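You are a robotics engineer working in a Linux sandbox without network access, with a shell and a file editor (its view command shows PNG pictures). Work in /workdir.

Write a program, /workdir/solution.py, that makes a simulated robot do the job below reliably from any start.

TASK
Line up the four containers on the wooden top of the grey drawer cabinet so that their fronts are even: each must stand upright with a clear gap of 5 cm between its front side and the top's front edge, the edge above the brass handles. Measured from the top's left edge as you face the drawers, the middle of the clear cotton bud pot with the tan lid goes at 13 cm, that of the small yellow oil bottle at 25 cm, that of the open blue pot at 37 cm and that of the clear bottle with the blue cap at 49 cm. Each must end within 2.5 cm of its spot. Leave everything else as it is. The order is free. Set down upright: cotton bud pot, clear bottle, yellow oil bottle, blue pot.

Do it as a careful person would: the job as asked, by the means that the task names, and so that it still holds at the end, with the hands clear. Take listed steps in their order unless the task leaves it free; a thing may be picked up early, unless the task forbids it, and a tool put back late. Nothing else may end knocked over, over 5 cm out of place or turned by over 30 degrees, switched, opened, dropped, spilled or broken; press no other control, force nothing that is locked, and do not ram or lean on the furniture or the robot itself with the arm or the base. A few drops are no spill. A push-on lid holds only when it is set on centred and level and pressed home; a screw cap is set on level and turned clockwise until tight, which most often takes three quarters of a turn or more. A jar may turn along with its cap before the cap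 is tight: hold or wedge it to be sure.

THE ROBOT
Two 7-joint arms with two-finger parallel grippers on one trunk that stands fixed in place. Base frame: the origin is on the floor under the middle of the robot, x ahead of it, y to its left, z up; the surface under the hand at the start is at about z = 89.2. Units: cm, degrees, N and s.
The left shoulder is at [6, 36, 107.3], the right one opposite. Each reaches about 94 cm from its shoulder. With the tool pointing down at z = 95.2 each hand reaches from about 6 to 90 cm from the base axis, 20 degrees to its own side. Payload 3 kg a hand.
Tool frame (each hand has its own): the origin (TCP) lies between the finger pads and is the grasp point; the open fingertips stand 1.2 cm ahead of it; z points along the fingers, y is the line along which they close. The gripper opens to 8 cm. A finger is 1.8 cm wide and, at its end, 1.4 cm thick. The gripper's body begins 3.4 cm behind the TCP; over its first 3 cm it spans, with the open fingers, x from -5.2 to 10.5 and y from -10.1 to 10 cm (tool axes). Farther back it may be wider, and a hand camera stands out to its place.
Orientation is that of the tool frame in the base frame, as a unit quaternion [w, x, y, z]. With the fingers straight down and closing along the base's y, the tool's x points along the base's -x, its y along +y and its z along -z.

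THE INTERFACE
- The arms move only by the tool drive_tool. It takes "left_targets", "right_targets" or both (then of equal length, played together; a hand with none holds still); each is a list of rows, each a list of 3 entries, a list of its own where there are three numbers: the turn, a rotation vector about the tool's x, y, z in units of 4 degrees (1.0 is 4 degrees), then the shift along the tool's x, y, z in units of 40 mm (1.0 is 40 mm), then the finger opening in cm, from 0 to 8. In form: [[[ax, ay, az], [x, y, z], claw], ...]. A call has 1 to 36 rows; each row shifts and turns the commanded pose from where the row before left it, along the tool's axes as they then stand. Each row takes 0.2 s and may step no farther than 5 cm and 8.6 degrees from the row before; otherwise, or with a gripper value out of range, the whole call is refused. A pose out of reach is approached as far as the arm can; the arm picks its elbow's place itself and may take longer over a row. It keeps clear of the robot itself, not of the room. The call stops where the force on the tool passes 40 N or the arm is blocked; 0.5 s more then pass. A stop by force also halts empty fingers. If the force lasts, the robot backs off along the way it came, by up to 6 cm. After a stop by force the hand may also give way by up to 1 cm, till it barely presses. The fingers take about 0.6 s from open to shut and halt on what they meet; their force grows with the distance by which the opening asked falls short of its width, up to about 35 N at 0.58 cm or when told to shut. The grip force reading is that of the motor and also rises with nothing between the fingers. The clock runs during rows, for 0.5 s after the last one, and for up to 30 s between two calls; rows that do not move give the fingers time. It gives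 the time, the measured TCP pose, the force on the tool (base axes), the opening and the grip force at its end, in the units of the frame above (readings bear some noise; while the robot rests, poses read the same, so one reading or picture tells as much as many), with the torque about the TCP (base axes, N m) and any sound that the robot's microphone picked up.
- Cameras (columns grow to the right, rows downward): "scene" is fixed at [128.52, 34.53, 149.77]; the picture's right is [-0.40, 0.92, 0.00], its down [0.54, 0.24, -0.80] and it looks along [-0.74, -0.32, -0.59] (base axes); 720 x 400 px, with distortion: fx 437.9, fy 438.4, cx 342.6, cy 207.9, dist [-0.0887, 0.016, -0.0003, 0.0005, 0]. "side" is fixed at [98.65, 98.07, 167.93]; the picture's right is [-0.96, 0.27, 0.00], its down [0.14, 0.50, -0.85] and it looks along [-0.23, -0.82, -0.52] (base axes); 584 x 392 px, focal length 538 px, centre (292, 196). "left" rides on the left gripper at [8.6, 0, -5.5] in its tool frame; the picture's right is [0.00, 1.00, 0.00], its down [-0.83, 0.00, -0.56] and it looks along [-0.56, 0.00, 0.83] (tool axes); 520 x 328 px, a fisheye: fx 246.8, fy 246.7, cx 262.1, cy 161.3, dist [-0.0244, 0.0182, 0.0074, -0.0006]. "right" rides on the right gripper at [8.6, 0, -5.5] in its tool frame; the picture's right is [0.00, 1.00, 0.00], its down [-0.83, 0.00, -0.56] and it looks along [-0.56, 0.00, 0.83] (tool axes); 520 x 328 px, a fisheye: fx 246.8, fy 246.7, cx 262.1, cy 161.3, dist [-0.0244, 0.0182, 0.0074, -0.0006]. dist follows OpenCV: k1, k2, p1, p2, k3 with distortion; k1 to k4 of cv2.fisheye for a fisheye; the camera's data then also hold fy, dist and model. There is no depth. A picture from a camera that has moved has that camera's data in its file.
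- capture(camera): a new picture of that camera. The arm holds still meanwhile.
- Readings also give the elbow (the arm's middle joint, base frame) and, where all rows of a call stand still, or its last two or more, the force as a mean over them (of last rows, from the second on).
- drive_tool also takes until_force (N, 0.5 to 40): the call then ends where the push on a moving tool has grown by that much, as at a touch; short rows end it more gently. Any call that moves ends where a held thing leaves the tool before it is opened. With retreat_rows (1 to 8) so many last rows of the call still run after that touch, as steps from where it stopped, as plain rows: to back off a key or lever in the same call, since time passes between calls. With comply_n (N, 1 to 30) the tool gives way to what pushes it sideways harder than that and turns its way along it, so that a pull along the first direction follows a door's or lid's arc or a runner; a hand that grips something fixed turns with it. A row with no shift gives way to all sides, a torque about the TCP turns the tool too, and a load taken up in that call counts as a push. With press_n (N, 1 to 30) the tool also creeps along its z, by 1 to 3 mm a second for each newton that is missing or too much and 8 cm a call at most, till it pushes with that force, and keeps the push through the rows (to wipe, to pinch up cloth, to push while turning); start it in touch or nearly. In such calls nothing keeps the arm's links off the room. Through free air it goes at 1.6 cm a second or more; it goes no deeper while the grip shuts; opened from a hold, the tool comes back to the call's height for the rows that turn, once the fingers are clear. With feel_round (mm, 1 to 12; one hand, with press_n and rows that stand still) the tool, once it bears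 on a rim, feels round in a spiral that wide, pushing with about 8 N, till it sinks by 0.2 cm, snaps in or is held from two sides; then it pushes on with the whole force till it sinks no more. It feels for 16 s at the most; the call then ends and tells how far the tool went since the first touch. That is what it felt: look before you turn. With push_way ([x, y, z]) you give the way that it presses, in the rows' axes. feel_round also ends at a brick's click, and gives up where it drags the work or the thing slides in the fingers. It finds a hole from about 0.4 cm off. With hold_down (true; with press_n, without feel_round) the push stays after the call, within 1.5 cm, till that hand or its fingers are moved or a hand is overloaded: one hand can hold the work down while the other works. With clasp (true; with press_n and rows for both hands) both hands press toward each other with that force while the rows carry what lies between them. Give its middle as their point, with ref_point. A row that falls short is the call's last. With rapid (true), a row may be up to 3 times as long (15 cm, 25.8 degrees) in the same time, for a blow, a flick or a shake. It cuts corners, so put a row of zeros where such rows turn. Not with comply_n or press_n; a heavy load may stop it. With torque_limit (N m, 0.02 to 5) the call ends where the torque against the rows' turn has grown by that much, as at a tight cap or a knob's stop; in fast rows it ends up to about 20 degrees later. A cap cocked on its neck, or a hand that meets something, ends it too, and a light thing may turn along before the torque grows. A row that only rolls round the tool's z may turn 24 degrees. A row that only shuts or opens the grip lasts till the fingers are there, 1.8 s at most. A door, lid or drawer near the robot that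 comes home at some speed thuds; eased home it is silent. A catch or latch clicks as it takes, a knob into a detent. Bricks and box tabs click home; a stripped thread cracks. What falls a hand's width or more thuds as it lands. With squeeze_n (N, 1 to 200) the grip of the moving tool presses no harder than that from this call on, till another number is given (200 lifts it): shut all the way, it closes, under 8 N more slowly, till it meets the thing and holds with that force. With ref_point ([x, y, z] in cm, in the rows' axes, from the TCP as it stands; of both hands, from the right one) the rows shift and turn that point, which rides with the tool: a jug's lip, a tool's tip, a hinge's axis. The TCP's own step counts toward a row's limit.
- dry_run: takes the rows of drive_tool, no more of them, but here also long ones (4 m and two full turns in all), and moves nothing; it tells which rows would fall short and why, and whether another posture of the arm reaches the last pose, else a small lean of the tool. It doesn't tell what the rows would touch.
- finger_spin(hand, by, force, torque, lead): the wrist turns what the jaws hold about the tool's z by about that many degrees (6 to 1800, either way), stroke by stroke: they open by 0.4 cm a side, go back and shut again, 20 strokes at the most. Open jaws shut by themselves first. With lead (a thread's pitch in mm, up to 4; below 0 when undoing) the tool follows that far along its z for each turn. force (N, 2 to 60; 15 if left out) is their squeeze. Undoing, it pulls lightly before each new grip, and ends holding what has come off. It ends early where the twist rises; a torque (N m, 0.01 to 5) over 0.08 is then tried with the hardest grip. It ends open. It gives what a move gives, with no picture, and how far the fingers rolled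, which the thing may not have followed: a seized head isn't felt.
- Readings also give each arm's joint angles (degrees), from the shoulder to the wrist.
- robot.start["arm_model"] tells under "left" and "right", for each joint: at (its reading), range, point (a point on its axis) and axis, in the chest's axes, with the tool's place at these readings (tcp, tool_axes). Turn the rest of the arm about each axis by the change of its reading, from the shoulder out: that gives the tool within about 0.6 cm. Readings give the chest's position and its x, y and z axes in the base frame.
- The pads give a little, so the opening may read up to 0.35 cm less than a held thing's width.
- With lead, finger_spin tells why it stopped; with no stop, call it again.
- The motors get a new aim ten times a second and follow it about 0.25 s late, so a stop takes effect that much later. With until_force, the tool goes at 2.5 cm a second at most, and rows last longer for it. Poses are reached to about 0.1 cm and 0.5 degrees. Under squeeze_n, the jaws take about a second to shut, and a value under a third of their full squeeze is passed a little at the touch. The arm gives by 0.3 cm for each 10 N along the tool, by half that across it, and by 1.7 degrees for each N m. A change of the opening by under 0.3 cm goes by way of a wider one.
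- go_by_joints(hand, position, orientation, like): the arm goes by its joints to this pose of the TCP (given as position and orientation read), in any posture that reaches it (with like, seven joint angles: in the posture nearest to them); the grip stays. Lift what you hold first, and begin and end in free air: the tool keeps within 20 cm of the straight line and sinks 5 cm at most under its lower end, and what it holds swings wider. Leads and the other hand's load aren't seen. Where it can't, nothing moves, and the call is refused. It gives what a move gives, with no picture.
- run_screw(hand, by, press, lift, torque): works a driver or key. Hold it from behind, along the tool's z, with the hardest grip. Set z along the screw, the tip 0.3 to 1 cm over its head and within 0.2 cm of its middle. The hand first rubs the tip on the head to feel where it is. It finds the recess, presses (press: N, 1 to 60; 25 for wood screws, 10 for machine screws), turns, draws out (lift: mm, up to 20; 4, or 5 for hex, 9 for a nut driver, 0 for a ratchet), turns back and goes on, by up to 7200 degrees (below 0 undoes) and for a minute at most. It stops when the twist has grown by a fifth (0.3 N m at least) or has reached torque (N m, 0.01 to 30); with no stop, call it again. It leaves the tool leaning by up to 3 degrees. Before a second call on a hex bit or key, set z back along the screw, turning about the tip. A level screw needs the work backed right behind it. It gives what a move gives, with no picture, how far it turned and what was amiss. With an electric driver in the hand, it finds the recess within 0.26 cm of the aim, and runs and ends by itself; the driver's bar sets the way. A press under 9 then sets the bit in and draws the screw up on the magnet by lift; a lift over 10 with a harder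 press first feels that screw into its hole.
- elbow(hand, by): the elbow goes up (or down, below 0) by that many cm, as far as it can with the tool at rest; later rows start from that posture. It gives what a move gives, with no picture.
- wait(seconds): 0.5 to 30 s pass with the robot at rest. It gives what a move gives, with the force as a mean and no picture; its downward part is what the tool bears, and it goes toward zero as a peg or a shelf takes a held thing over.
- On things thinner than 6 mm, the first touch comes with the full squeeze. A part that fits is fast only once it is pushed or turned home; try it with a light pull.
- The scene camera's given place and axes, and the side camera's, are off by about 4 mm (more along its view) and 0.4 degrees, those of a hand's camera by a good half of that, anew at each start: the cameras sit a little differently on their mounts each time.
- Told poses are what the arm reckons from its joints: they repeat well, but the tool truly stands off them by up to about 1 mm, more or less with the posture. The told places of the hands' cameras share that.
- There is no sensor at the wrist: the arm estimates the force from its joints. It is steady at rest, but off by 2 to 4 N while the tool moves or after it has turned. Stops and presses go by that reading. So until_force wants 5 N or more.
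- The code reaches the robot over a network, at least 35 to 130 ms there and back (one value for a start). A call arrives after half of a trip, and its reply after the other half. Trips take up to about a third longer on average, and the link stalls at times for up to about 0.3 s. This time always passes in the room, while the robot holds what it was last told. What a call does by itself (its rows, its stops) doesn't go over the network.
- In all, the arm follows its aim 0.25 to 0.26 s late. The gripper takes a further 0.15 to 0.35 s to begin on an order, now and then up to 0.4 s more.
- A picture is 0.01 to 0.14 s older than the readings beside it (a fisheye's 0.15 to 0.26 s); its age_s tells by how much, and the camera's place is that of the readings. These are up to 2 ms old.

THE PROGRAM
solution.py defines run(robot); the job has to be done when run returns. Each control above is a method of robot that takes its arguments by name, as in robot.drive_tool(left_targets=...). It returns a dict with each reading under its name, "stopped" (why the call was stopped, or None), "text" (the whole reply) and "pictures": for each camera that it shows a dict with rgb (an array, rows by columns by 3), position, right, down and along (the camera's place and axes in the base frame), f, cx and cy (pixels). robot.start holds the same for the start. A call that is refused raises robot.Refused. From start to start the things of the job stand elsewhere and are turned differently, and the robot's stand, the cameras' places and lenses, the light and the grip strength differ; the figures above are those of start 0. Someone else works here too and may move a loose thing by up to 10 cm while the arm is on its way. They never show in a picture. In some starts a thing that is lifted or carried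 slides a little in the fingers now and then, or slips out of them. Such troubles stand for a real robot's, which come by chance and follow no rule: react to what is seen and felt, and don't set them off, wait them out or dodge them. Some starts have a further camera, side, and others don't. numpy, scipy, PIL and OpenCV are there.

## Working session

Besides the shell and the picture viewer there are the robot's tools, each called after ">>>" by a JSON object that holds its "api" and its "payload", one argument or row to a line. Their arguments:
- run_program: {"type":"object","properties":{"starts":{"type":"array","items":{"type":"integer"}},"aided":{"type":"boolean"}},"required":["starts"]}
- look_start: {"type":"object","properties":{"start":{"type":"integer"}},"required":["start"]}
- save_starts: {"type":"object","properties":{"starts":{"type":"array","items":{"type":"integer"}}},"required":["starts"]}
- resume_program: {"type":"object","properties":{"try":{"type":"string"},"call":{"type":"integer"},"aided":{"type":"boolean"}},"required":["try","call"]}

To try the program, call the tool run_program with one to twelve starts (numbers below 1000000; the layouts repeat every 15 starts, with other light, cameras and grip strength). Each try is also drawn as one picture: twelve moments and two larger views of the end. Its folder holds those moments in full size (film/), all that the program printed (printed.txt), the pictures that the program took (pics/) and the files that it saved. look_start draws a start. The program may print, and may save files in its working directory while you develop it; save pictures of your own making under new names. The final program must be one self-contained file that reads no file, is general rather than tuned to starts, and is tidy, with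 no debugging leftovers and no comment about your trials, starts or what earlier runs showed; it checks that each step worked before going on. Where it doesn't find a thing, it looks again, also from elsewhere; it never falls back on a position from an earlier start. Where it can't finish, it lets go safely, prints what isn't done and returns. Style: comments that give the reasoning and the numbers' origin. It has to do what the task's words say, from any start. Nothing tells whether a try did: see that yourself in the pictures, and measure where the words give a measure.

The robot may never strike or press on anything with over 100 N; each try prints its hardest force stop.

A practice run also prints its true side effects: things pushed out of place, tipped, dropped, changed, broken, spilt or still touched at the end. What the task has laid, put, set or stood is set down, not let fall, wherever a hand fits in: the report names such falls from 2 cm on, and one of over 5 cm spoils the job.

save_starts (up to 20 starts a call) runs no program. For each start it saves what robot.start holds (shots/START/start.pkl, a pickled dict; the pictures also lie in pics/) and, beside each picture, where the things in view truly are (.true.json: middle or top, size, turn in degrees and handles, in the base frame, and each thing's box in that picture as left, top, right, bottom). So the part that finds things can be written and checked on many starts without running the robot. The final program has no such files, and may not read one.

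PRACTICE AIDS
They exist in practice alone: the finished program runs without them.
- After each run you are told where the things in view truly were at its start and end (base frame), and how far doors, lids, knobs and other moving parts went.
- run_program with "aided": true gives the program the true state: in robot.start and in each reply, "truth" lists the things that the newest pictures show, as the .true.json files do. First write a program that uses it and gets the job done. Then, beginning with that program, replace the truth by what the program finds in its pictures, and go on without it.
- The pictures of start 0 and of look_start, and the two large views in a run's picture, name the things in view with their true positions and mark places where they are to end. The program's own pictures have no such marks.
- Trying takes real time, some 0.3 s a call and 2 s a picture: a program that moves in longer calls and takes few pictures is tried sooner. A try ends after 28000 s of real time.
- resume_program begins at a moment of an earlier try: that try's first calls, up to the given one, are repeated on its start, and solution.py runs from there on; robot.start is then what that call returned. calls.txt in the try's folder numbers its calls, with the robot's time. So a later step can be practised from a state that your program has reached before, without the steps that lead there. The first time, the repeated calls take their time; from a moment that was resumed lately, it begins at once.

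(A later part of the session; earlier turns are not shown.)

>>> {"api": "run_program", "payload": {
  "starts": [0,3,6,8,11,13],
  "aided": true
}}

```text
start 0: the program ran to its end; ended at 297 s after 179 calls; force stops 0; side effects: none; picture: runs/021_start0/film.png
truly, at the start (base frame, cm): cotton bud pot middle [93.8, 15.2, 93.9], turned 41.0 degrees; spares cabinet top middle [85.4, -7.6, 88.1], turned -45.0 degrees; cleaning alcohol bottle middle [67.4, -2.0, 96.0], turned 176.0 degrees; yellow oil bottle middle [77.4, 2.7, 92.2], turned 101.0 degrees; blue tool pot middle [80.0, -5.3, 93.5], turned -157.0 degrees; cap middle [67.4, -2.0, 102.1], turned 176.0 degrees; top right parts cabinet drawer middle [90.8, -31.2, 112.5], slid to 0.0 (shut 0.0, open 12.5); middle right parts cabinet drawer middle [90.8, -31.2, 102.7], slid to 0.0 (shut 0.0, open 12.5); top middle parts cabinet drawer middle [99.9, -22.1, 112.5], slid to 0.0 (shut 0.0, open 12.5); bottom right parts cabinet drawer middle [90.8, -31.2, 93.0], slid to 0.0 (shut 0.0, open 12.5)
truly, at the end (base frame, cm): cotton bud pot middle [84.0, 19.3, 93.9], turned 41.0 degrees; spares cabinet top middle [85.4, -7.6, 88.1], turned -45.0 degrees; cleaning alcohol bottle middle [58.2, -5.8, 96.0], turned 174.0 degrees; yellow oil bottle middle [74.0, 12.4, 92.2], turned 118.0 degrees; blue tool pot middle [66.8, 2.2, 93.5], turned 176.0 degrees; cap middle [58.2, -5.8, 102.1], turned 174.0 degrees
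truly, parts that move: top right parts cabinet drawer slides from 0 (shut) to 125 (open) mm: 0 at the start, 0 to 0 on the way, 0 at the end; middle right parts cabinet drawer slides from 0 (shut) to 125 (open) mm: 0 at the start, 0 to 0 on the way, 0 at the end; top middle parts cabinet drawer slides from 0 (shut) to 125 (open) mm: 0 at the start, 0 to 0 on the way, 0 at the end; bottom right parts cabinet drawer slides from 0 (shut) to 125 (open) mm: 0 at the start, 0 to 0 on the way, 0 at the end; top spares cabinet drawer slides from 0 (shut) to 475 (open) mm: 0 at the start, 0 to 0 on the way, 0 at the end; middle middle parts cabinet drawer slides from 0 (shut) to 125 (open) mm: 0 at the start, 0 to 0 on the way, 0 at the end; bottom middle parts cabinet drawer slides from 0 (shut) to 125 (open) mm: 0 at the start, 0 to 0 on the way, 0 at the end; middle left parts cabinet drawer slides from 0 (shut) to 125 (open) mm: 0 at the start, 0 to 0 on the way, 0 at the end
The clear bottle: it slid in the fingers. Looking again.
The yellow oil bottle: knocked. Looking again.
The blue pot: it slid in the fingers. Looking again.
All four containers stand on their spots.

start 3: the program ran to its end; ended at 165 s after 98 calls; force stops 0; side effects: none; picture: runs/021_start3/film.png
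truly, at the start (base frame, cm): cotton bud pot middle [93.1, 8.3, 93.9], turned -144.0 degrees; spares cabinet top middle [85.4, -7.6, 88.1], turned -45.0 degrees; cleaning alcohol bottle middle [64.6, -20.1, 96.0], turned -145.0 degrees; yellow oil bottle middle [76.1, 6.4, 92.2], turned -155.0 degrees; blue tool pot middle [81.0, -12.4, 93.5], turned 18.0 degrees; cap middle [64.6, -20.1, 102.1], turned -145.0 degrees; top right parts cabinet drawer middle [90.8, -31.3, 112.5], slid to 0.0 (shut 0.0, open 12.5); middle right parts cabinet drawer middle [90.8, -31.3, 102.7], slid to 0.0 (shut 0.0, open 12.5); top middle parts cabinet drawer middle [99.9, -22.1, 112.5], slid to 0.0 (shut 0.0, open 12.5); bottom right parts cabinet drawer middle [90.8, -31.3, 93.0], slid to 0.0 (shut 0.0, open 12.5); middle middle parts cabinet drawer middle [99.9, -22.1, 102.7], slid to 0.0 (shut 0.0, open 12.5)
truly, at the end (base frame, cm): cotton bud pot middle [83.8, 19.0, 93.9], turned -138.0 degrees; spares cabinet top middle [85.4, -7.6, 88.1], turned -45.0 degrees; cleaning alcohol bottle middle [57.9, -6.3, 96.0], turned -145.0 degrees; yellow oil bottle middle [73.6, 12.5, 92.2], turned -155.0 degrees; blue tool pot middle [66.7, 2.2, 93.5], turned 33.0 degrees; cap middle [57.9, -6.3, 102.1], turned -145.0 degrees
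truly, parts that move: top right parts cabinet drawer slides from 0 (shut) to 125 (open) mm: 0 at the start, 0 to 0 on the way, 0 at the end; middle right parts cabinet drawer slides from 0 (shut) to 125 (open) mm: 0 at the start, 0 to 0 on the way, 0 at the end; top middle parts cabinet drawer slides from 0 (shut) to 125 (open) mm: 0 at the start, 0 to 0 on the way, 0 at the end; bottom right parts cabinet drawer slides from 0 (shut) to 125 (open) mm: 0 at the start, 0 to 0 on the way, 0 at the end; middle middle parts cabinet drawer slides from 0 (shut) to 125 (open) mm: 0 at the start, 0 to 0 on the way, 0 at the end; top spares cabinet drawer slides from 0 (shut) to 475 (open) mm: 0 at the start, 0 to 0 on the way, 0 at the end; top left parts cabinet drawer slides from 0 (shut) to 125 (open) mm: 0 at the start, 0 to 0 on the way, 0 at the end; middle left parts cabinet drawer slides from 0 (shut) to 125 (open) mm: 0 at the start, 0 to 0 on the way, 0 at the end
All four containers stand on their spots.

start 6: the program ran to its end; ended at 1148 s after 628 calls; force stops 0; side effects: yellow bottle tipped; picture: runs/021_start6/film.png
truly, at the start (base frame, cm): cotton bud pot middle [78.8, 10.7, 93.9], turned 156.0 degrees; spares cabinet top middle [78.3, -7.6, 88.1], turned -45.0 degrees; cleaning alcohol bottle middle [61.3, -2.6, 96.0], turned 136.0 degrees; yellow oil bottle middle [71.2, 3.0, 92.2], turned 165.0 degrees; blue tool pot middle [78.7, -11.8, 93.5], turned 151.0 degrees; top right parts cabinet drawer middle [83.7, -31.3, 112.5], slid to 0.0 (shut 0.0, open 12.5); cap middle [61.3, -2.6, 102.1], turned 136.0 degrees; middle right parts cabinet drawer middle [83.7, -31.3, 102.7], slid to 0.0 (shut 0.0, open 12.5); top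 middle parts cabinet drawer middle [92.8, -22.1, 112.5], slid to 0.0 (shut 0.0, open 12.5); middle middle parts cabinet drawer middle [92.8, -22.1, 102.7], slid to 0.0 (shut 0.0, open 12.5); bottom right parts cabinet drawer middle [83.7, -31.3, 93.0], slid to 0.0 (shut 0.0, open 12.5); bottom middle parts cabinet drawer middle [92.8, -22.1, 93.0], slid to 0.0 (shut 0.0, open 12.5); top left parts cabinet drawer middle [102.0, -13.0, 112.5], slid to 0.0 (shut 0.0, open 12.5); middle left parts cabinet drawer middle [102.0, -13.0, 102.7], slid to 0.0 (shut 0.0, open 12.5)
truly, at the end (base frame, cm): cotton bud pot middle [83.3, 16.9, 94.0], turned 154.0 degrees; spares cabinet top middle [78.3, -7.6, 88.1], turned -45.0 degrees; cleaning alcohol bottle middle [50.9, -6.4, 96.0], turned 137.0 degrees; yellow oil bottle middle [59.2, -0.2, 90.4], turned -10.0 degrees; blue tool pot middle [78.7, -11.8, 93.5], turned 151.0 degrees; cap middle [50.9, -6.4, 102.1], turned 137.0 degrees; top right parts cabinet drawer middle [83.7, -31.3, 112.5], slid to 0.0 (shut 0.0, open 12.5)
truly, parts that move: top right parts cabinet drawer slides from 0 (shut) to 125 (open) mm: 0 at the start, 0 to 0 on the way, 0 at the end; middle right parts cabinet drawer slides from 0 (shut) to 125 (open) mm: 0 at the start, 0 to 0 on the way, 0 at the end; top middle parts cabinet drawer slides from 0 (shut) to 125 (open) mm: 0 at the start, 0 to 0 on the way, 0 at the end; middle middle parts cabinet drawer slides from 0 (shut) to 125 (open) mm: 0 at the start, 0 to 0 on the way, 0 at the end; bottom right parts cabinet drawer slides from 0 (shut) to 125 (open) mm: 0 at the start, 0 to 0 on the way, 0 at the end; bottom middle parts cabinet drawer slides from 0 (shut) to 125 (open) mm: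 0 at the start, 0 to 0 on the way, 0 at the end; top left parts cabinet drawer slides from 0 (shut) to 125 (open) mm: 0 at the start, 0 to 0 on the way, 0 at the end; middle left parts cabinet drawer slides from 0 (shut) to 125 (open) mm: 0 at the start, 0 to 0 on the way, 0 at the end
The cotton bud pot: it is not where it was. Looking again.
The yellow oil bottle: knocked. Looking again.
The fallen oil bottle: the carry was stopped. Looking again.
The fallen oil bottle: the carry was stopped. Looking again.
The fallen oil bottle: the carry was stopped. Looking again.
The fallen oil bottle: the carry was stopped. Looking again.
The fallen oil bottle: the carry was stopped. Looking again.
The yellow oil bottle: it is not where it was. Looking again.
Not done: the cotton bud pot was last seen 6.6 cm from its spot.
Not done: the yellow oil bottle was not seen standing on the top.
Not done: the blue pot was last seen 23.4 cm from its spot.

start 8: the program ran to its end; ended at 473 s after 252 calls; force stops 0; side effects: yellow bottle tipped; picture: runs/021_start8/film.png
truly, at the start (base frame, cm): cotton bud pot middle [87.8, 2.8, 93.9], turned 20.0 degrees; spares cabinet top middle [81.9, -11.2, 88.1], turned -45.0 degrees; cleaning alcohol bottle middle [64.8, -3.5, 96.0], turned 55.0 degrees; yellow oil bottle middle [81.0, -4.5, 92.2], turned -159.0 degrees; blue tool pot middle [79.1, -14.3, 93.5], turned 115.0 degrees; cap middle [64.8, -3.5, 102.1], turned 55.0 degrees; top right parts cabinet drawer middle [87.2, -34.8, 112.5], slid to 0.0 (shut 0.0, open 12.5); middle right parts cabinet drawer middle [87.2, -34.8, 102.7], slid to 0.0 (shut 0.0, open 12.5); top middle parts cabinet drawer middle [96.4, -25.7, 112.5], slid to 0.0 (shut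 0.0, open 12.5); middle middle parts cabinet drawer middle [96.4, -25.7, 102.7], slid to 0.0 (shut 0.0, open 12.5); bottom right parts cabinet drawer middle [87.2, -34.8, 93.0], slid to 0.0 (shut 0.0, open 12.5); bottom middle parts cabinet drawer middle [96.4, -25.7, 93.0], slid to 0.0 (shut 0.0, open 12.5)
truly, at the end (base frame, cm): cotton bud pot middle [80.7, 15.0, 93.9], turned 22.0 degrees; spares cabinet top middle [81.9, -11.2, 88.1], turned -45.0 degrees; cleaning alcohol bottle middle [54.3, -10.1, 96.0], turned 55.0 degrees; yellow oil bottle middle [61.3, -4.6, 90.4], turned -22.0 degrees; blue tool pot middle [79.1, -14.3, 93.5], turned 115.0 degrees; cap middle [54.3, -10.1, 102.1], turned 55.0 degrees
truly, parts that move: top right parts cabinet drawer slides from 0 (shut) to 125 (open) mm: 0 at the start, 0 to 0 on the way, 0 at the end; middle right parts cabinet drawer slides from 0 (shut) to 125 (open) mm: 0 at the start, 0 to 0 on the way, 0 at the end; top middle parts cabinet drawer slides from 0 (shut) to 125 (open) mm: 0 at the start, 0 to 0 on the way, 0 at the end; middle middle parts cabinet drawer slides from 0 (shut) to 125 (open) mm: 0 at the start, 0 to 0 on the way, 0 at the end; bottom right parts cabinet drawer slides from 0 (shut) to 125 (open) mm: 0 at the start, 0 to 0 on the way, 0 at the end; bottom middle parts cabinet drawer slides from 0 (shut) to 125 (open) mm: 0 at the start, 0 to 0 on the way, 0 at the end; top spares cabinet drawer slides from 0 (shut) to 475 (open) mm: 0 at the start, 0 to 0 on the way, 0 at the end; middle left parts cabinet drawer slides from 0 (shut) to 125 (open) mm: 0 at the start, 0 to 0 on the way, 0 at the end
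The yellow oil bottle: knocked. Looking again.
The fallen oil bottle: it stands off the planned place. Looking again.
The yellow oil bottle: it is not where it was. Looking again.
The fallen oil bottle: the carry was stopped. Looking again.
The fallen oil bottle: the carry was stopped. Looking again.
The fallen oil bottle: the carry was stopped. Looking again.
The fallen oil bottle: the carry was stopped. Looking again.
The fallen oil bottle: the carry was stopped. Looking again.
The yellow oil bottle: it is not where it was. Looking again.
The fallen oil bottle: the carry was stopped. Looking again.
The yellow oil bottle: it is not where it was. Looking again.
The fallen oil bottle: it is not where it was. Looking again.
Not done: the yellow oil bottle was not seen standing on the top.
Not done: the blue pot was last seen 20.5 cm from its spot.

start 11: the program ran to its end; ended at 253 s after 147 calls; force stops 0; side effects: none; picture: runs/021_start11/film.png
truly, at the start (base frame, cm): cotton bud pot middle [92.3, 15.5, 93.9], turned -156.0 degrees; spares cabinet top middle [78.4, -7.6, 88.1], turned -45.0 degrees; cleaning alcohol bottle middle [59.9, -3.4, 96.0], turned -2.0 degrees; yellow oil bottle middle [82.0, 4.7, 92.2], turned -6.0 degrees; blue tool pot middle [74.5, -10.1, 93.5], turned 13.0 degrees; cap middle [59.9, -3.4, 102.1], turned -2.0 degrees; top right parts cabinet drawer middle [83.7, -31.2, 112.5], slid to 0.0 (shut 0.0, open 12.5); middle right parts cabinet drawer middle [83.7, -31.2, 102.7], slid to 0.0 (shut 0.0, open 12.5)
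truly, at the end (base frame, cm): cotton bud pot middle [76.3, 19.3, 93.9], turned -156.0 degrees; spares cabinet top middle [78.4, -7.6, 88.1], turned -45.0 degrees; cleaning alcohol bottle middle [51.1, -6.1, 96.0], turned -1.0 degrees; yellow oil bottle middle [66.4, 12.3, 92.2], turned -53.0 degrees; blue tool pot middle [59.5, 2.2, 93.5], turned -33.0 degrees; cap middle [51.1, -6.1, 102.1], turned -1.0 degrees; top right parts cabinet drawer middle [83.7, -31.2, 112.5], slid to 0.0 (shut 0.0, open 12.5)
truly, parts that move: top right parts cabinet drawer slides from 0 (shut) to 125 (open) mm: 0 at the start, 0 to 0 on the way, 0 at the end; middle right parts cabinet drawer slides from 0 (shut) to 125 (open) mm: 0 at the start, 0 to 0 on the way, 0 at the end; top spares cabinet drawer slides from 0 (shut) to 475 (open) mm: 0 at the start, 0 to 0 on the way, 0 at the end; middle middle parts cabinet drawer slides from 0 (shut) to 125 (open) mm: 0 at the start, 0 to 0 on the way, 0 at the end; top middle parts cabinet drawer slides from 0 (shut) to 125 (open) mm: 0 at the start, 0 to 0 on the way, 0 at the end; bottom right parts cabinet drawer slides from 0 (shut) to 125 (open) mm: 0 at the start, 0 to 0 on the way, 0 at the end; bottom middle parts cabinet drawer slides from 0 (shut) to 125 (open) mm: 0 at the start, 0 to 0 on the way, 0 at the end; middle left parts cabinet drawer slides from 0 (shut) to 125 (open) mm: 0 at the start, 0 to 0 on the way, 0 at the end
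The yellow oil bottle: knocked. Looking again.
The blue pot: it is not where it was. Looking again.
All four containers stand on their spots.

start 13: the program ran to its end; ended at 242 s after 147 calls; force stops 0; side effects: none; picture: runs/021_start13/film.png
truly, at the start (base frame, cm): cotton bud pot middle [83.9, 15.7, 93.9], turned 151.0 degrees; spares cabinet top middle [78.4, -7.6, 88.1], turned -45.0 degrees; cleaning alcohol bottle middle [58.3, -16.9, 96.0], turned 162.0 degrees; yellow oil bottle middle [78.1, 0.6, 92.2], turned 30.0 degrees; blue tool pot middle [74.4, -10.2, 93.5], turned 92.0 degrees; cap middle [58.3, -16.9, 102.1], turned 162.0 degrees; top right parts cabinet drawer middle [83.7, -31.2, 112.5], slid to 0.0 (shut 0.0, open 12.5); middle right parts cabinet drawer middle [83.7, -31.2, 102.7], slid to 0.0 (shut 0.0, open 12.5); bottom right parts cabinet drawer middle [83.7, -31.2, 93.0], slid to 0.0 (shut 0.0, open 12.5); top middle parts cabinet drawer middle [92.9, -22.1, 112.5], slid to 0.0 (shut 0.0, open 12.5); middle middle parts cabinet drawer middle [92.9, -22.1, 102.7], slid to 0.0 (shut 0.0, open 12.5)
truly, at the end (base frame, cm): cotton bud pot middle [76.7, 19.0, 93.9], turned 151.0 degrees; spares cabinet top middle [78.4, -7.6, 88.1], turned -45.0 degrees; cleaning alcohol bottle middle [51.2, -6.1, 96.0], turned 161.0 degrees; yellow oil bottle middle [66.8, 12.4, 92.2], turned 81.0 degrees; blue tool pot middle [59.9, 2.3, 93.5], turned 112.0 degrees; cap middle [51.2, -6.1, 102.1], turned 161.0 degrees; top right parts cabinet drawer middle [83.7, -31.2, 112.5], slid to 0.0 (shut 0.0, open 12.5)
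truly, parts that move: top right parts cabinet drawer slides from 0 (shut) to 125 (open) mm: 0 at the start, 0 to 0 on the way, 0 at the end; middle right parts cabinet drawer slides from 0 (shut) to 125 (open) mm: 0 at the start, 0 to 0 on the way, 0 at the end; bottom right parts cabinet drawer slides from 0 (shut) to 125 (open) mm: 0 at the start, 0 to 0 on the way, 0 at the end; top middle parts cabinet drawer slides from 0 (shut) to 125 (open) mm: 0 at the start, 0 to 0 on the way, 0 at the end; middle middle parts cabinet drawer slides from 0 (shut) to 125 (open) mm: 0 at the start, 0 to 0 on the way, 0 at the end; top spares cabinet drawer slides from 0 (shut) to 475 (open) mm: 0 at the start, 0 to 0 on the way, 0 at the end; top left parts cabinet drawer slides from 0 (shut) to 125 (open) mm: 0 at the start, 0 to 0 on the way, 0 at the end; middle left parts cabinet drawer slides from 0 (shut) to 125 (open) mm: 0 at the start, 0 to 0 on the way, 0 at the end
The yellow oil bottle: knocked. Looking again.
The fallen oil bottle: it is not where it was. Looking again.
The fallen oil bottle: it is not where it was. Looking again.
All four containers stand on their spots.
```

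```bash
cd /workdir && for s in 6 8; do echo "=== $s"; grep -E "MOVE|KNOCK|PRINT" runs/021_start$s/log.txt | cut -c1-120 | head -50; done; grep -n -B14 -m1 "carry was stopped" runs/021_start6/log.txt | cut -c1-420;  grep -n -B14 -m1 "carry was stopped" runs/021_start8/log.txt | cut -c1-420
```

```text
=== 6
MOVE cotton bud pot left t10 s0.1 y-15>-15 c0.6 [78.56 10.65]>[76.73 18.98]
PRINT The cotton bud pot: it is not where it was. Looking again.
MOVE clear bottle right t0 s0.0 y30>30 c0.4 [61.22 -2.61]>[51.02 -6.22]
MOVE yellow oil bottle left t0 s0.0 y-15>-15 c0.4 [71.1   2.83]>[66.45 12.31]
KNOCK [68.6  7.9] -70.0 35.0
PRINT The yellow oil bottle: knocked. Looking again.
MOVE fallen oil bottle left t20 s0.2 y-72>-100 c72.1 [68.2   8.84]>[59.18 -0.24]
MOVE fallen oil bottle right t-48 s-0.5 y80>0 c11.8 [58.56  0.5 ]>[74.1  14.53]
PRINT The fallen oil bottle: the carry was stopped. Looking again.
MOVE fallen oil bottle right t-48 s-0.5 y80>0 c12.0 [58.9   0.38]>[74.1  14.53]
PRINT The fallen oil bottle: the carry was stopped. Looking again.
MOVE fallen oil bottle right t-48 s-0.5 y77>0 c16.7 [58.5   0.04]>[74.1  14.53]
PRINT The fallen oil bottle: the carry was stopped. Looking again.
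MOVE fallen oil bottle right t-48 s-0.5 y80>0 c27.0 [58.68 -0.58]>[74.1  14.53]
PRINT The fallen oil bottle: the carry was stopped. Looking again.
MOVE fallen oil bottle right t-48 s-0.5 y74>0 c47.4 [59.34 -0.39]>[74.1  14.53]
PRINT The fallen oil bottle: the carry was stopped. Looking again.
MOVE fallen oil bottle left t20 s0.2 y-113>-100 c74.5 [58.82 -1.74]>[59.18 -0.24]
MOVE fallen oil bottle left t20 s0.2 y-108>-100 c71.3 [59.3  -0.47]>[59.18 -0.24]
MOVE fallen oil bottle left t20 s0.2 y-110>-100 c71.8 [59.06 -0.29]>[59.18 -0.24]
MOVE fallen oil bottle left t20 s0.2 y-99>-100 c71.5 [58.95 -0.1 ]>[59.18 -0.24]
MOVE fallen oil bottle left t20 s0.2 y-97>-100 c73.1 [59.09 -0.66]>[59.18 -0.24]
MOVE fallen oil bottle left t20 s0.2 y-102>-100 c71.1 [59.48 -0.58]>[59.18 -0.24]
MOVE fallen oil bottle left t20 s0.2 y-110>-100 c71.8 [59.12 -0.34]>[59.18 -0.24]
MOVE fallen oil bottle left t20 s0.2 y-105>-100 c71.4 [59.28 -0.16]>[59.18 -0.24]
MOVE fallen oil bottle left t20 s0.2 y-102>-100 c71.4 [59.63  0.2 ]>[59.18 -0.24]
MOVE fallen oil bottle left t20 s0.2 y-105>-100 c71.5 [59.15 -0.2 ]>[59.18 -0.24]
MOVE fallen oil bottle left t20 s0.2 y-97>-100 c71.5 [59.05  0.19]>[59.18 -0.24]
MOVE fallen oil bottle left t20 s0.2 y-99>-100 c71.9 [58.97 -0.43]>[59.18 -0.24]
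MOVE fallen oil bottle left t20 s0.2 y-99>-100 c71.3 [59.19 -0.07]>[59.18 -0.24]
MOVE fallen oil bottle left t20 s0.2 y-97>-100 c72.0 [59.11 -0.31]>[59.18 -0.24]
MOVE yellow oil bottle left t10 s0.1 y-95>-45 c2.7 [58.86  2.59]>[66.45 12.31]
PRINT The yellow oil bottle: it is not where it was. Looking again.
MOVE fallen oil bottle left t20 s0.2 y-99>-100 c71.6 [59.09 -0.25]>[59.18 -0.24]
MOVE fallen oil bottle left t20 s0.2 y-108>-100 c72.4 [59.42 -0.75]>[59.18 -0.24]
MOVE fallen oil bottle left t20 s0.2 y-105>-100 c71.6 [59.12 -0.35]>[59.18 -0.24]
MOVE fallen oil bottle left t20 s0.2 y-102>-100 c71.4 [59.52  0.38]>[59.18 -0.24]
MOVE fallen oil bottle left t20 s0.2 y-97>-100 c71.2 [58.98  0.43]>[59.18 -0.24]
MOVE fallen oil bottle left t20 s0.2 y-97>-100 c71.8 [59.18 -0.09]>[59.18 -0.24]
MOVE fallen oil bottle left t20 s0.2 y-110>-100 c72.0 [59.25 -0.57]>[59.18 -0.24]
MOVE fallen oil bottle left t20 s0.2 y-108>-100 c71.4 [59.19 -0.15]>[59.18 -0.24]
PRINT Not done: the cotton bud pot was last seen 6.6 cm from its spot.
PRINT Not done: the yellow oil bottle was not seen standing on the top.
PRINT Not done: the blue pot was last seen 23.4 cm from its spot.
=== 8
MOVE clear bottle right t0 s0.0 y30>30 c0.5 [64.66 -3.85]>[ 54.39 -10.01]
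MOVE cotton bud pot left t35 s0.4 y-20>-20 c2.5 [87.34  2.55]>[79.97 15.32]
MOVE yellow oil bottle left t28 s0.3 y-60>-20 c6.8 [80.65 -4.85]>[69.72  8.6 ]
KNOCK [71.7 -2.9] -25.0 -35.0
PRINT The yellow oil bottle: knocked. Looking again.
MOVE fallen oil bottle right t0 s0.0 y-20>95 c105.4 [72.26 -3.14]>[64.64 -1.87]
MOVE fallen oil bottle left t20 s0.2 y-99>-100 c76.1 [64.79 -2.79]>[62.52 -3.99]
PRINT The fallen oil bottle: it stands off the planned place. Looking again.
MOVE yellow oil bottle left t10 s0.1 y-85>-10 c2.5 [63.58  0.37]>[69.72  8.6 ]
PRINT The yellow oil bottle: it is not where it was. Looking again.
MOVE fallen oil bottle right t-48 s-0.5 y98>-10 c15.5 [64.3  -1.77]>[69.72  8.6 ]
PRINT The fallen oil bottle: the carry was stopped. Looking again.
MOVE fallen oil bottle right t-48 s-0.5 y84>-10 c16.8 [64.41 -1.05]>[69.72  8.6 ]
PRINT The fallen oil bottle: the carry was stopped. Looking again.
MOVE fallen oil bottle right t-48 s-0.5 y84>-10 c15.1 [62.58 -2.95]>[69.72  8.6 ]
PRINT The fallen oil bottle: the carry was stopped. Looking again.
MOVE fallen oil bottle right t-48 s-0.5 y81>-10 c26.5 [63.07 -3.2 ]>[69.72  8.6 ]
PRINT The fallen oil bottle: the carry was stopped. Looking again.
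MOVE fallen oil bottle right t-48 s-0.5 y74>-10 c47.3 [62.74 -4.08]>[69.72  8.6 ]
PRINT The fallen oil bottle: the carry was stopped. Looking again.
MOVE yellow oil bottle left t20 s0.2 y-90>-15 c5.0 [61.06 -2.55]>[69.72  8.6 ]
PRINT The yellow oil bottle: it is not where it was. Looking again.
MOVE fallen oil bottle right t-48 s-0.5 y72>-10 c75.0 [61.64 -4.54]>[69.72  8.6 ]
PRINT The fallen oil bottle: the carry was stopped. Looking again.
MOVE yellow oil bottle left t20 s0.2 y-85>-15 c10.6 [60.56 -2.55]>[69.72  8.6 ]
PRINT The yellow oil bottle: it is not where it was. Looking again.
MOVE fallen oil bottle left t20 s0.2 y-110>-100 c78.9 [61.92 -4.68]>[62.52 -3.99]
PRINT The fallen oil bottle: it is not where it was. Looking again.
PRINT Not done: the yellow oil bottle was not seen standing on the top.
PRINT Not done: the blue pot was last seen 20.5 cm from its spot.
161-  t149.3 right 9 {'until_force': 10.0} [58.63, 1.01, 94.08] w 4.96 0.1 F [-1.0, 1.0, -0.5] q [39, 54, 10, 57, -34, 111, -32]  
162-    pic 34 left look
163-    pic 35 right reach_round
164-    locate clear bottle n2 q0.00 None
165-    oilfit n1 [58.9   0.38 79.2 ] 0.79
166-  t151.8 right 9 {'until_force': 7.0} [59.02, 0.93, 91.24] w 4.96 0.0 F [-0.7, -0.6, 1.7] q [39, 57, 10, 57, -34, 109, -32]  
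167-        truth yellow oil bottle [58.7, 0.5, 90.4] -> [58.9, 0.4, 90.4] tilt 90 yaw -10.0
168-  t156.9 right 3 {'squeeze_n': 6.0} [59.02, 0.92, 91.24] w 2.35 5.1 F [-0.7, -0.3, 1.5] q [39, 57, 10, 57, -34, 109, -32]  
169-        truth yellow oil bottle [58.9, 0.4, 90.4] -> [58.9, 0.4, 91.4] tilt 90 yaw -10.0
170-  t158.3 right 4  [59.05, 0.95, 92.2] w 2.35 5.1 F [0.0, -0.2, -1.5] q [39, 56, 10, 56, -34, 109, -32]  
171-        truth yellow oil bottle [58.9, 0.4, 91.4] -> [58.3, 0.2, 108.3] tilt 90 yaw -10.0
172-  t160.8 right 10  [58.41, 0.74, 109.15] w 2.35 5.4 F [0.0, 0.4, -1.3] q [43, 53, 7, 38, -36, 128, -44]  
173-        truth yellow oil bottle [58.3, 0.2, 108.3] -> [58.7, 0.6, 108.2] tilt 87 yaw -8.0
174-  t162.1 right 19  [58.81, 1.05, 109.1] w 2.35 4.5 F [0.3, -0.1, -0.3] q [48, 56, -10, 31, -23, 128, -47]  
175:PRINT The fallen oil bottle: the carry was stopped. Looking again.
219-  t198.5 right 9 {'until_force': 10.0} [64.25, -1.21, 94.11] w 4.97 0.1 F [-0.3, 0.8, 0.3] q [39, 49, 5, 67, -42, 96, -47]  
220-    pic 48 left look
221-    pic 49 right reach_round
222-    locate clear bottle n2 q0.00 None
223-    oilfit n1 [64.52 -1.77 95.4 ] 0.79
224-  t201.2 right 9 {'until_force': 7.0} [64.44, -1.3, 91.18] w 4.97 0.1 F [2.1, 0.7, 0.3] q [39, 52, 5, 66, -42, 94, -46]  
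225-        truth yellow oil bottle [64.6, -1.7, 90.4] -> [64.5, -1.7, 90.4] tilt 90 yaw 7.0
226-  t204.5 right 3 {'squeeze_n': 6.0} [64.44, -1.3, 91.19] w 2.38 4.0 F [2.3, 1.1, 0.2] q [39, 52, 5, 66, -42, 94, -46]  
227-        truth yellow oil bottle [64.5, -1.7, 90.4] -> [64.5, -1.7, 91.4] tilt 90 yaw 7.0
228-  t205.9 right 4  [64.49, -1.27, 92.22] w 2.38 4.0 F [1.7, -0.4, -0.9] q [39, 52, 5, 65, -42, 96, -47]  
229-        truth yellow oil bottle [64.5, -1.7, 91.4] -> [64.3, -1.8, 108.2] tilt 86 yaw 7.0
230-  t208.4 right 10  [64.19, -1.33, 109.08] w 2.36 3.3 F [1.8, 0.6, -1.2] q [41, 44, 4, 55, -42, 109, -58]  
231-        truth yellow oil bottle [64.3, -1.8, 108.2] -> [64.7, -0.5, 108.1] tilt 75 yaw -7.0
232-  t210.0 right 22  [64.7, -0.22, 108.99] w 2.36 3.7 F [1.9, -0.5, -1.8] q [40, 58, 3, 26, -32, 120, -54]  
233:PRINT The fallen oil bottle: the carry was stopped. Looking again.
```

```bash
cd /workdir && for s in 0 11 13; do echo "=== $s"; sed -n '/KNOCK/,$p' runs/021_start$s/log.txt | grep -E "MOVE|KNOCK|PRINT|truth yellow|oilfit" | cut -c1-110 | head -42; done
```

```text
=== 0
KNOCK [76.2 13.2] -80.0 -35.0
        truth yellow oil bottle [77.4, 2.8, 93.2] -> [77.5, 2.8, 107.5] tilt 1 yaw 99.0
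        truth yellow oil bottle [77.5, 2.8, 107.5] -> [76.3, 13.0, 92.2] tilt 38 yaw 68.0
        truth yellow oil bottle [76.3, 13.0, 92.2] -> [76.4, 12.4, 90.4] tilt 90 yaw 10.0
PRINT The yellow oil bottle: knocked. Looking again.
    oilfit n3 [ 76.47  12.87 -82.8 ] 1.63
    oilfit n3 [76.47 12.75  0.  ] 0.70
MOVE fallen oil bottle left t0 s0.0 y-82>65 c93.0 [76.47 12.87]>[70.7   8.65]
    oilfit n1 [ 76.45  12.63 -82.8 ] 0.99
    oilfit n1 [ 76.59  12.57 -80.1 ] 1.00
        truth yellow oil bottle [76.4, 12.4, 90.4] -> [76.6, 12.4, 90.4] tilt 90 yaw 7.0
        truth yellow oil bottle [76.6, 12.4, 90.4] -> [76.6, 12.4, 91.4] tilt 90 yaw 7.0
        truth yellow oil bottle [76.6, 12.4, 91.4] -> [76.4, 12.8, 107.1] tilt 90 yaw 7.0
        truth yellow oil bottle [76.4, 12.8, 107.1] -> [70.8, 8.7, 107.0] tilt 90 yaw 155.0
        truth yellow oil bottle [70.8, 8.7, 107.0] -> [70.7, 8.5, 91.4] tilt 90 yaw 155.0
        truth yellow oil bottle [70.7, 8.5, 91.4] -> [70.7, 8.5, 90.4] tilt 90 yaw 155.0
    oilfit n2 [71.22  8.71 61.2 ] 0.61
    oilfit n2 [70.52  7.63  0.  ] 0.05
MOVE fallen oil bottle left t-48 s-0.5 y61>-35 c9.4 [71.22  8.71]>[73.68 12.75]
    oilfit n1 [70.88  8.31 63.9 ] 0.77
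    oilfit n1 [70.7   8.49 66.6 ] 0.95
        truth yellow oil bottle [70.7, 8.5, 90.4] -> [70.7, 8.6, 91.3] tilt 90 yaw 150.0
        truth yellow oil bottle [70.7, 8.6, 91.3] -> [71.2, 8.7, 108.2] tilt 90 yaw 149.0
        truth yellow oil bottle [71.2, 8.7, 108.2] -> [74.0, 12.4, 108.7] tilt 2 yaw 118.0
        truth yellow oil bottle [74.0, 12.4, 108.7] -> [74.1, 12.3, 93.0] tilt 1 yaw 118.0
        truth yellow oil bottle [74.1, 12.3, 93.0] -> [74.0, 12.3, 92.2] tilt 1 yaw 118.0
        truth yellow oil bottle [74.0, 12.3, 92.2] -> [74.0, 12.4, 92.2] tilt 0 yaw 118.0
    oilfit n2 [ 74.27  12.47 -38.7 ] 0.41
    oilfit n2 [74.49 12.31  0.  ] 0.53
MOVE cotton bud pot left t42 s0.5 y-15>-15 c3.6 [93.86 15.47]>[83.94 19.45]
    oilfit n2 [ 74.11  12.24 -27.9 ] 0.36
    oilfit n2 [73.65 12.64  0.  ] 0.48
MOVE blue pot left t20 s0.2 y-55>-90 c6.8 [79.87 -5.04]>[66.84  2.61]
PRINT The blue pot: it slid in the fingers. Looking again.
    oilfit n2 [ 74.03  12.59 -35.1 ] 0.32
    oilfit n2 [74.15 12.43  0.  ] 0.39
MOVE blue pot left t10 s0.1 y-85>-95 c2.9 [70.04  4.97]>[66.84  2.61]
    oilfit n2 [ 74.11  12.84 -35.1 ] 0.34
    oilfit n2 [74.29 12.56  0.  ] 0.42
PRINT All four containers stand on their spots.
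=== 11
KNOCK [70.9 14.5] -100.0 -35.0
        truth yellow oil bottle [82.0, 4.7, 93.2] -> [82.1, 4.8, 107.6] tilt 0 yaw -6.0
        truth yellow oil bottle [82.1, 4.8, 107.6] -> [71.0, 14.3, 92.3] tilt 35 yaw -82.0
        truth yellow oil bottle [71.0, 14.3, 92.3] -> [71.3, 13.6, 90.4] tilt 90 yaw 175.0
PRINT The yellow oil bottle: knocked. Looking again.
    oilfit n2 [ 71.09  14.06 -98.1 ] 0.89
    oilfit n2 [71.45 14.12  0.  ] 0.24
MOVE fallen oil bottle left t0 s0.0 y-98>35 c70.2 [71.09 14.06]>[65.34  6.27]
    oilfit n1 [ 71.31  13.78 -95.4 ] 0.96
    oilfit n1 [ 71.43  13.6  -92.7 ] 0.99
        truth yellow oil bottle [71.3, 13.6, 90.4] -> [71.5, 13.7, 90.4] tilt 90 yaw 172.0
        truth yellow oil bottle [71.5, 13.7, 90.4] -> [71.5, 13.7, 91.4] tilt 90 yaw 170.0
        truth yellow oil bottle [71.5, 13.7, 91.4] -> [71.1, 14.3, 107.1] tilt 90 yaw 173.0
        truth yellow oil bottle [71.1, 14.3, 107.1] -> [65.3, 6.2, 107.1] tilt 90 yaw -54.0
        truth yellow oil bottle [65.3, 6.2, 107.1] -> [65.3, 6.3, 91.3] tilt 90 yaw -55.0
        truth yellow oil bottle [65.3, 6.3, 91.3] -> [65.3, 6.3, 90.4] tilt 90 yaw -55.0
    oilfit n2 [65.33  6.51 38.7 ] 0.84
    oilfit n2 [64.81  5.71  0.  ] 0.18
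MOVE fallen oil bottle left t-48 s-0.5 y38>-45 c8.6 [65.33  6.51]>[66.17 12.49]
    oilfit n1 [65.15  6.09 33.3 ] 0.79
    oilfit n1 [65.27  6.05 33.3 ] 0.89
        truth yellow oil bottle [65.3, 6.3, 90.4] -> [65.4, 6.2, 90.4] tilt 90 yaw -50.0
        truth yellow oil bottle [65.4, 6.2, 90.4] -> [65.3, 6.2, 91.4] tilt 90 yaw -50.0
        truth yellow oil bottle [65.3, 6.2, 91.4] -> [65.4, 6.7, 108.3] tilt 90 yaw -49.0
        truth yellow oil bottle [65.4, 6.7, 108.3] -> [66.4, 12.3, 108.7] tilt 1 yaw -52.0
        truth yellow oil bottle [66.4, 12.3, 108.7] -> [66.4, 12.3, 92.9] tilt 0 yaw -53.0
        truth yellow oil bottle [66.4, 12.3, 92.9] -> [66.4, 12.3, 92.2] tilt 0 yaw -53.0
    oilfit n2 [ 66.38  12.2  -44.1 ] 0.34
    oilfit n2 [66.38 12.14  0.  ] 0.40
MOVE cotton bud pot left t35 s0.4 y-15>-15 c12.0 [91.93 15.59]>[76.41 19.23]
    oilfit n2 [ 66.53  11.7  -50.4 ] 0.31
    oilfit n2 [66.33 12.1   0.  ] 0.29
MOVE blue pot right t0 s0.0 y-10>0 c4.6 [74.47 -9.98]>[59.37  2.33]
PRINT The blue pot: it is not where it was. Looking again.
    oilfit n3 [ 66.65  11.54 -45.  ] 0.30
    oilfit n3 [66.31 12.06  0.  ] 0.33
MOVE blue pot left t10 s0.1 y-50>-95 c2.7 [70.5  -3.05]>[59.37  2.33]
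    oilfit n2 [ 66.32  12.36 -69.3 ] 0.32
    oilfit n2 [66.32 12.24  0.  ] 0.41
PRINT All four containers stand on their spots.
=== 13
KNOCK [65.9  2.3] -90.0 -35.0
        truth yellow oil bottle [78.1, 0.6, 93.2] -> [78.0, 0.6, 107.9] tilt 1 yaw 30.0
        truth yellow oil bottle [78.0, 0.6, 107.9] -> [65.9, 2.3, 92.5] tilt 35 yaw 0.0
        truth yellow oil bottle [65.9, 2.3, 92.5] -> [66.1, 1.6, 90.4] tilt 90 yaw 1.0
PRINT The yellow oil bottle: knocked. Looking again.
    oilfit n2 [ 65.98   1.78 -92.7 ] 0.86
    oilfit n2 [65.82  1.66  0.  ] 0.30
MOVE fallen oil bottle left t0 s0.0 y-92>60 c62.7 [65.98  1.78]>[57.16 -2.3 ]
    oilfit n1 [ 65.98   1.5  -90.  ] 1.00
    oilfit n1 [ 66.1    1.38 -87.3 ] 1.00
        truth yellow oil bottle [66.1, 1.6, 90.4] -> [66.1, 1.5, 90.4] tilt 90 yaw -3.0
        truth yellow oil bottle [66.1, 1.5, 90.4] -> [66.1, 1.5, 91.4] tilt 90 yaw -3.0
        truth yellow oil bottle [66.1, 1.5, 91.4] -> [66.0, 1.9, 107.1] tilt 90 yaw -3.0
        truth yellow oil bottle [66.0, 1.9, 107.1] -> [57.1, -2.3, 107.1] tilt 90 yaw 149.0
        truth yellow oil bottle [57.1, -2.3, 107.1] -> [57.1, -2.4, 91.4] tilt 91 yaw 150.0
        truth yellow oil bottle [57.1, -2.4, 91.4] -> [57.0, -2.5, 90.4] tilt 90 yaw 150.0
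    oilfit n2 [57.13 -2.49 59.4 ] 0.73
    oilfit n2 [56.43 -2.91  0.  ] 0.08
MOVE fallen oil bottle right t-48 s-0.5 y59>20 c7.8 [57.13 -2.49]>[69.97 10.35]
    oilfit n1 [57.35 -2.09 59.4 ] 0.56
PRINT The fallen oil bottle: it is not where it was. Looking again.
    oilfit n3 [57.25 -2.38 59.4 ] 1.25
    oilfit n3 [57.13 -2.54  0.  ] 0.34
MOVE fallen oil bottle right t-48 s-0.5 y59>20 c8.0 [57.25 -2.38]>[69.97 10.35]
    oilfit n1 [57.37 -2.18 59.4 ] 0.56
PRINT The fallen oil bottle: it is not where it was. Looking again.
    oilfit n3 [57.15 -2.38 62.1 ] 1.19
    oilfit n3 [57.21 -3.02  0.  ] 0.33
MOVE fallen oil bottle left t-48 s-0.5 y62>0 c10.2 [57.15 -2.38]>[66.59 12.35]
    oilfit n1 [56.97 -2.6  59.4 ] 0.82
    oilfit n1 [56.93 -2.5  59.4 ] 0.87
        truth yellow oil bottle [57.0, -2.5, 90.4] -> [56.9, -2.5, 90.4] tilt 90 yaw 152.0
        truth yellow oil bottle [56.9, -2.5, 90.4] -> [56.9, -2.5, 91.4] tilt 90 yaw 152.0
        truth yellow oil bottle [56.9, -2.5, 91.4] -> [57.2, -2.3, 108.4] tilt 90 yaw 152.0
        truth yellow oil bottle [57.2, -2.3, 108.4] -> [67.0, 12.4, 108.6] tilt 1 yaw 81.0
        truth yellow oil bottle [67.0, 12.4, 108.6] -> [66.8, 12.4, 92.9] tilt 0 yaw 82.0
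        truth yellow oil bottle [66.8, 12.4, 92.9] -> [66.8, 12.4, 92.2] tilt 0 yaw 81.0
    oilfit n2 [ 66.98  12.09 -69.3 ] 0.33
    oilfit n2 [67.   12.07  0.  ] 0.39
MOVE blue pot right t0 s0.0 y-5>15 c1.3 [ 74.39 -10.38]>[59.7   2.24]
    oilfit n2 [ 66.84  12.05 -45.  ] 0.37
    oilfit n2 [66.78 11.93  0.  ] 0.49
```

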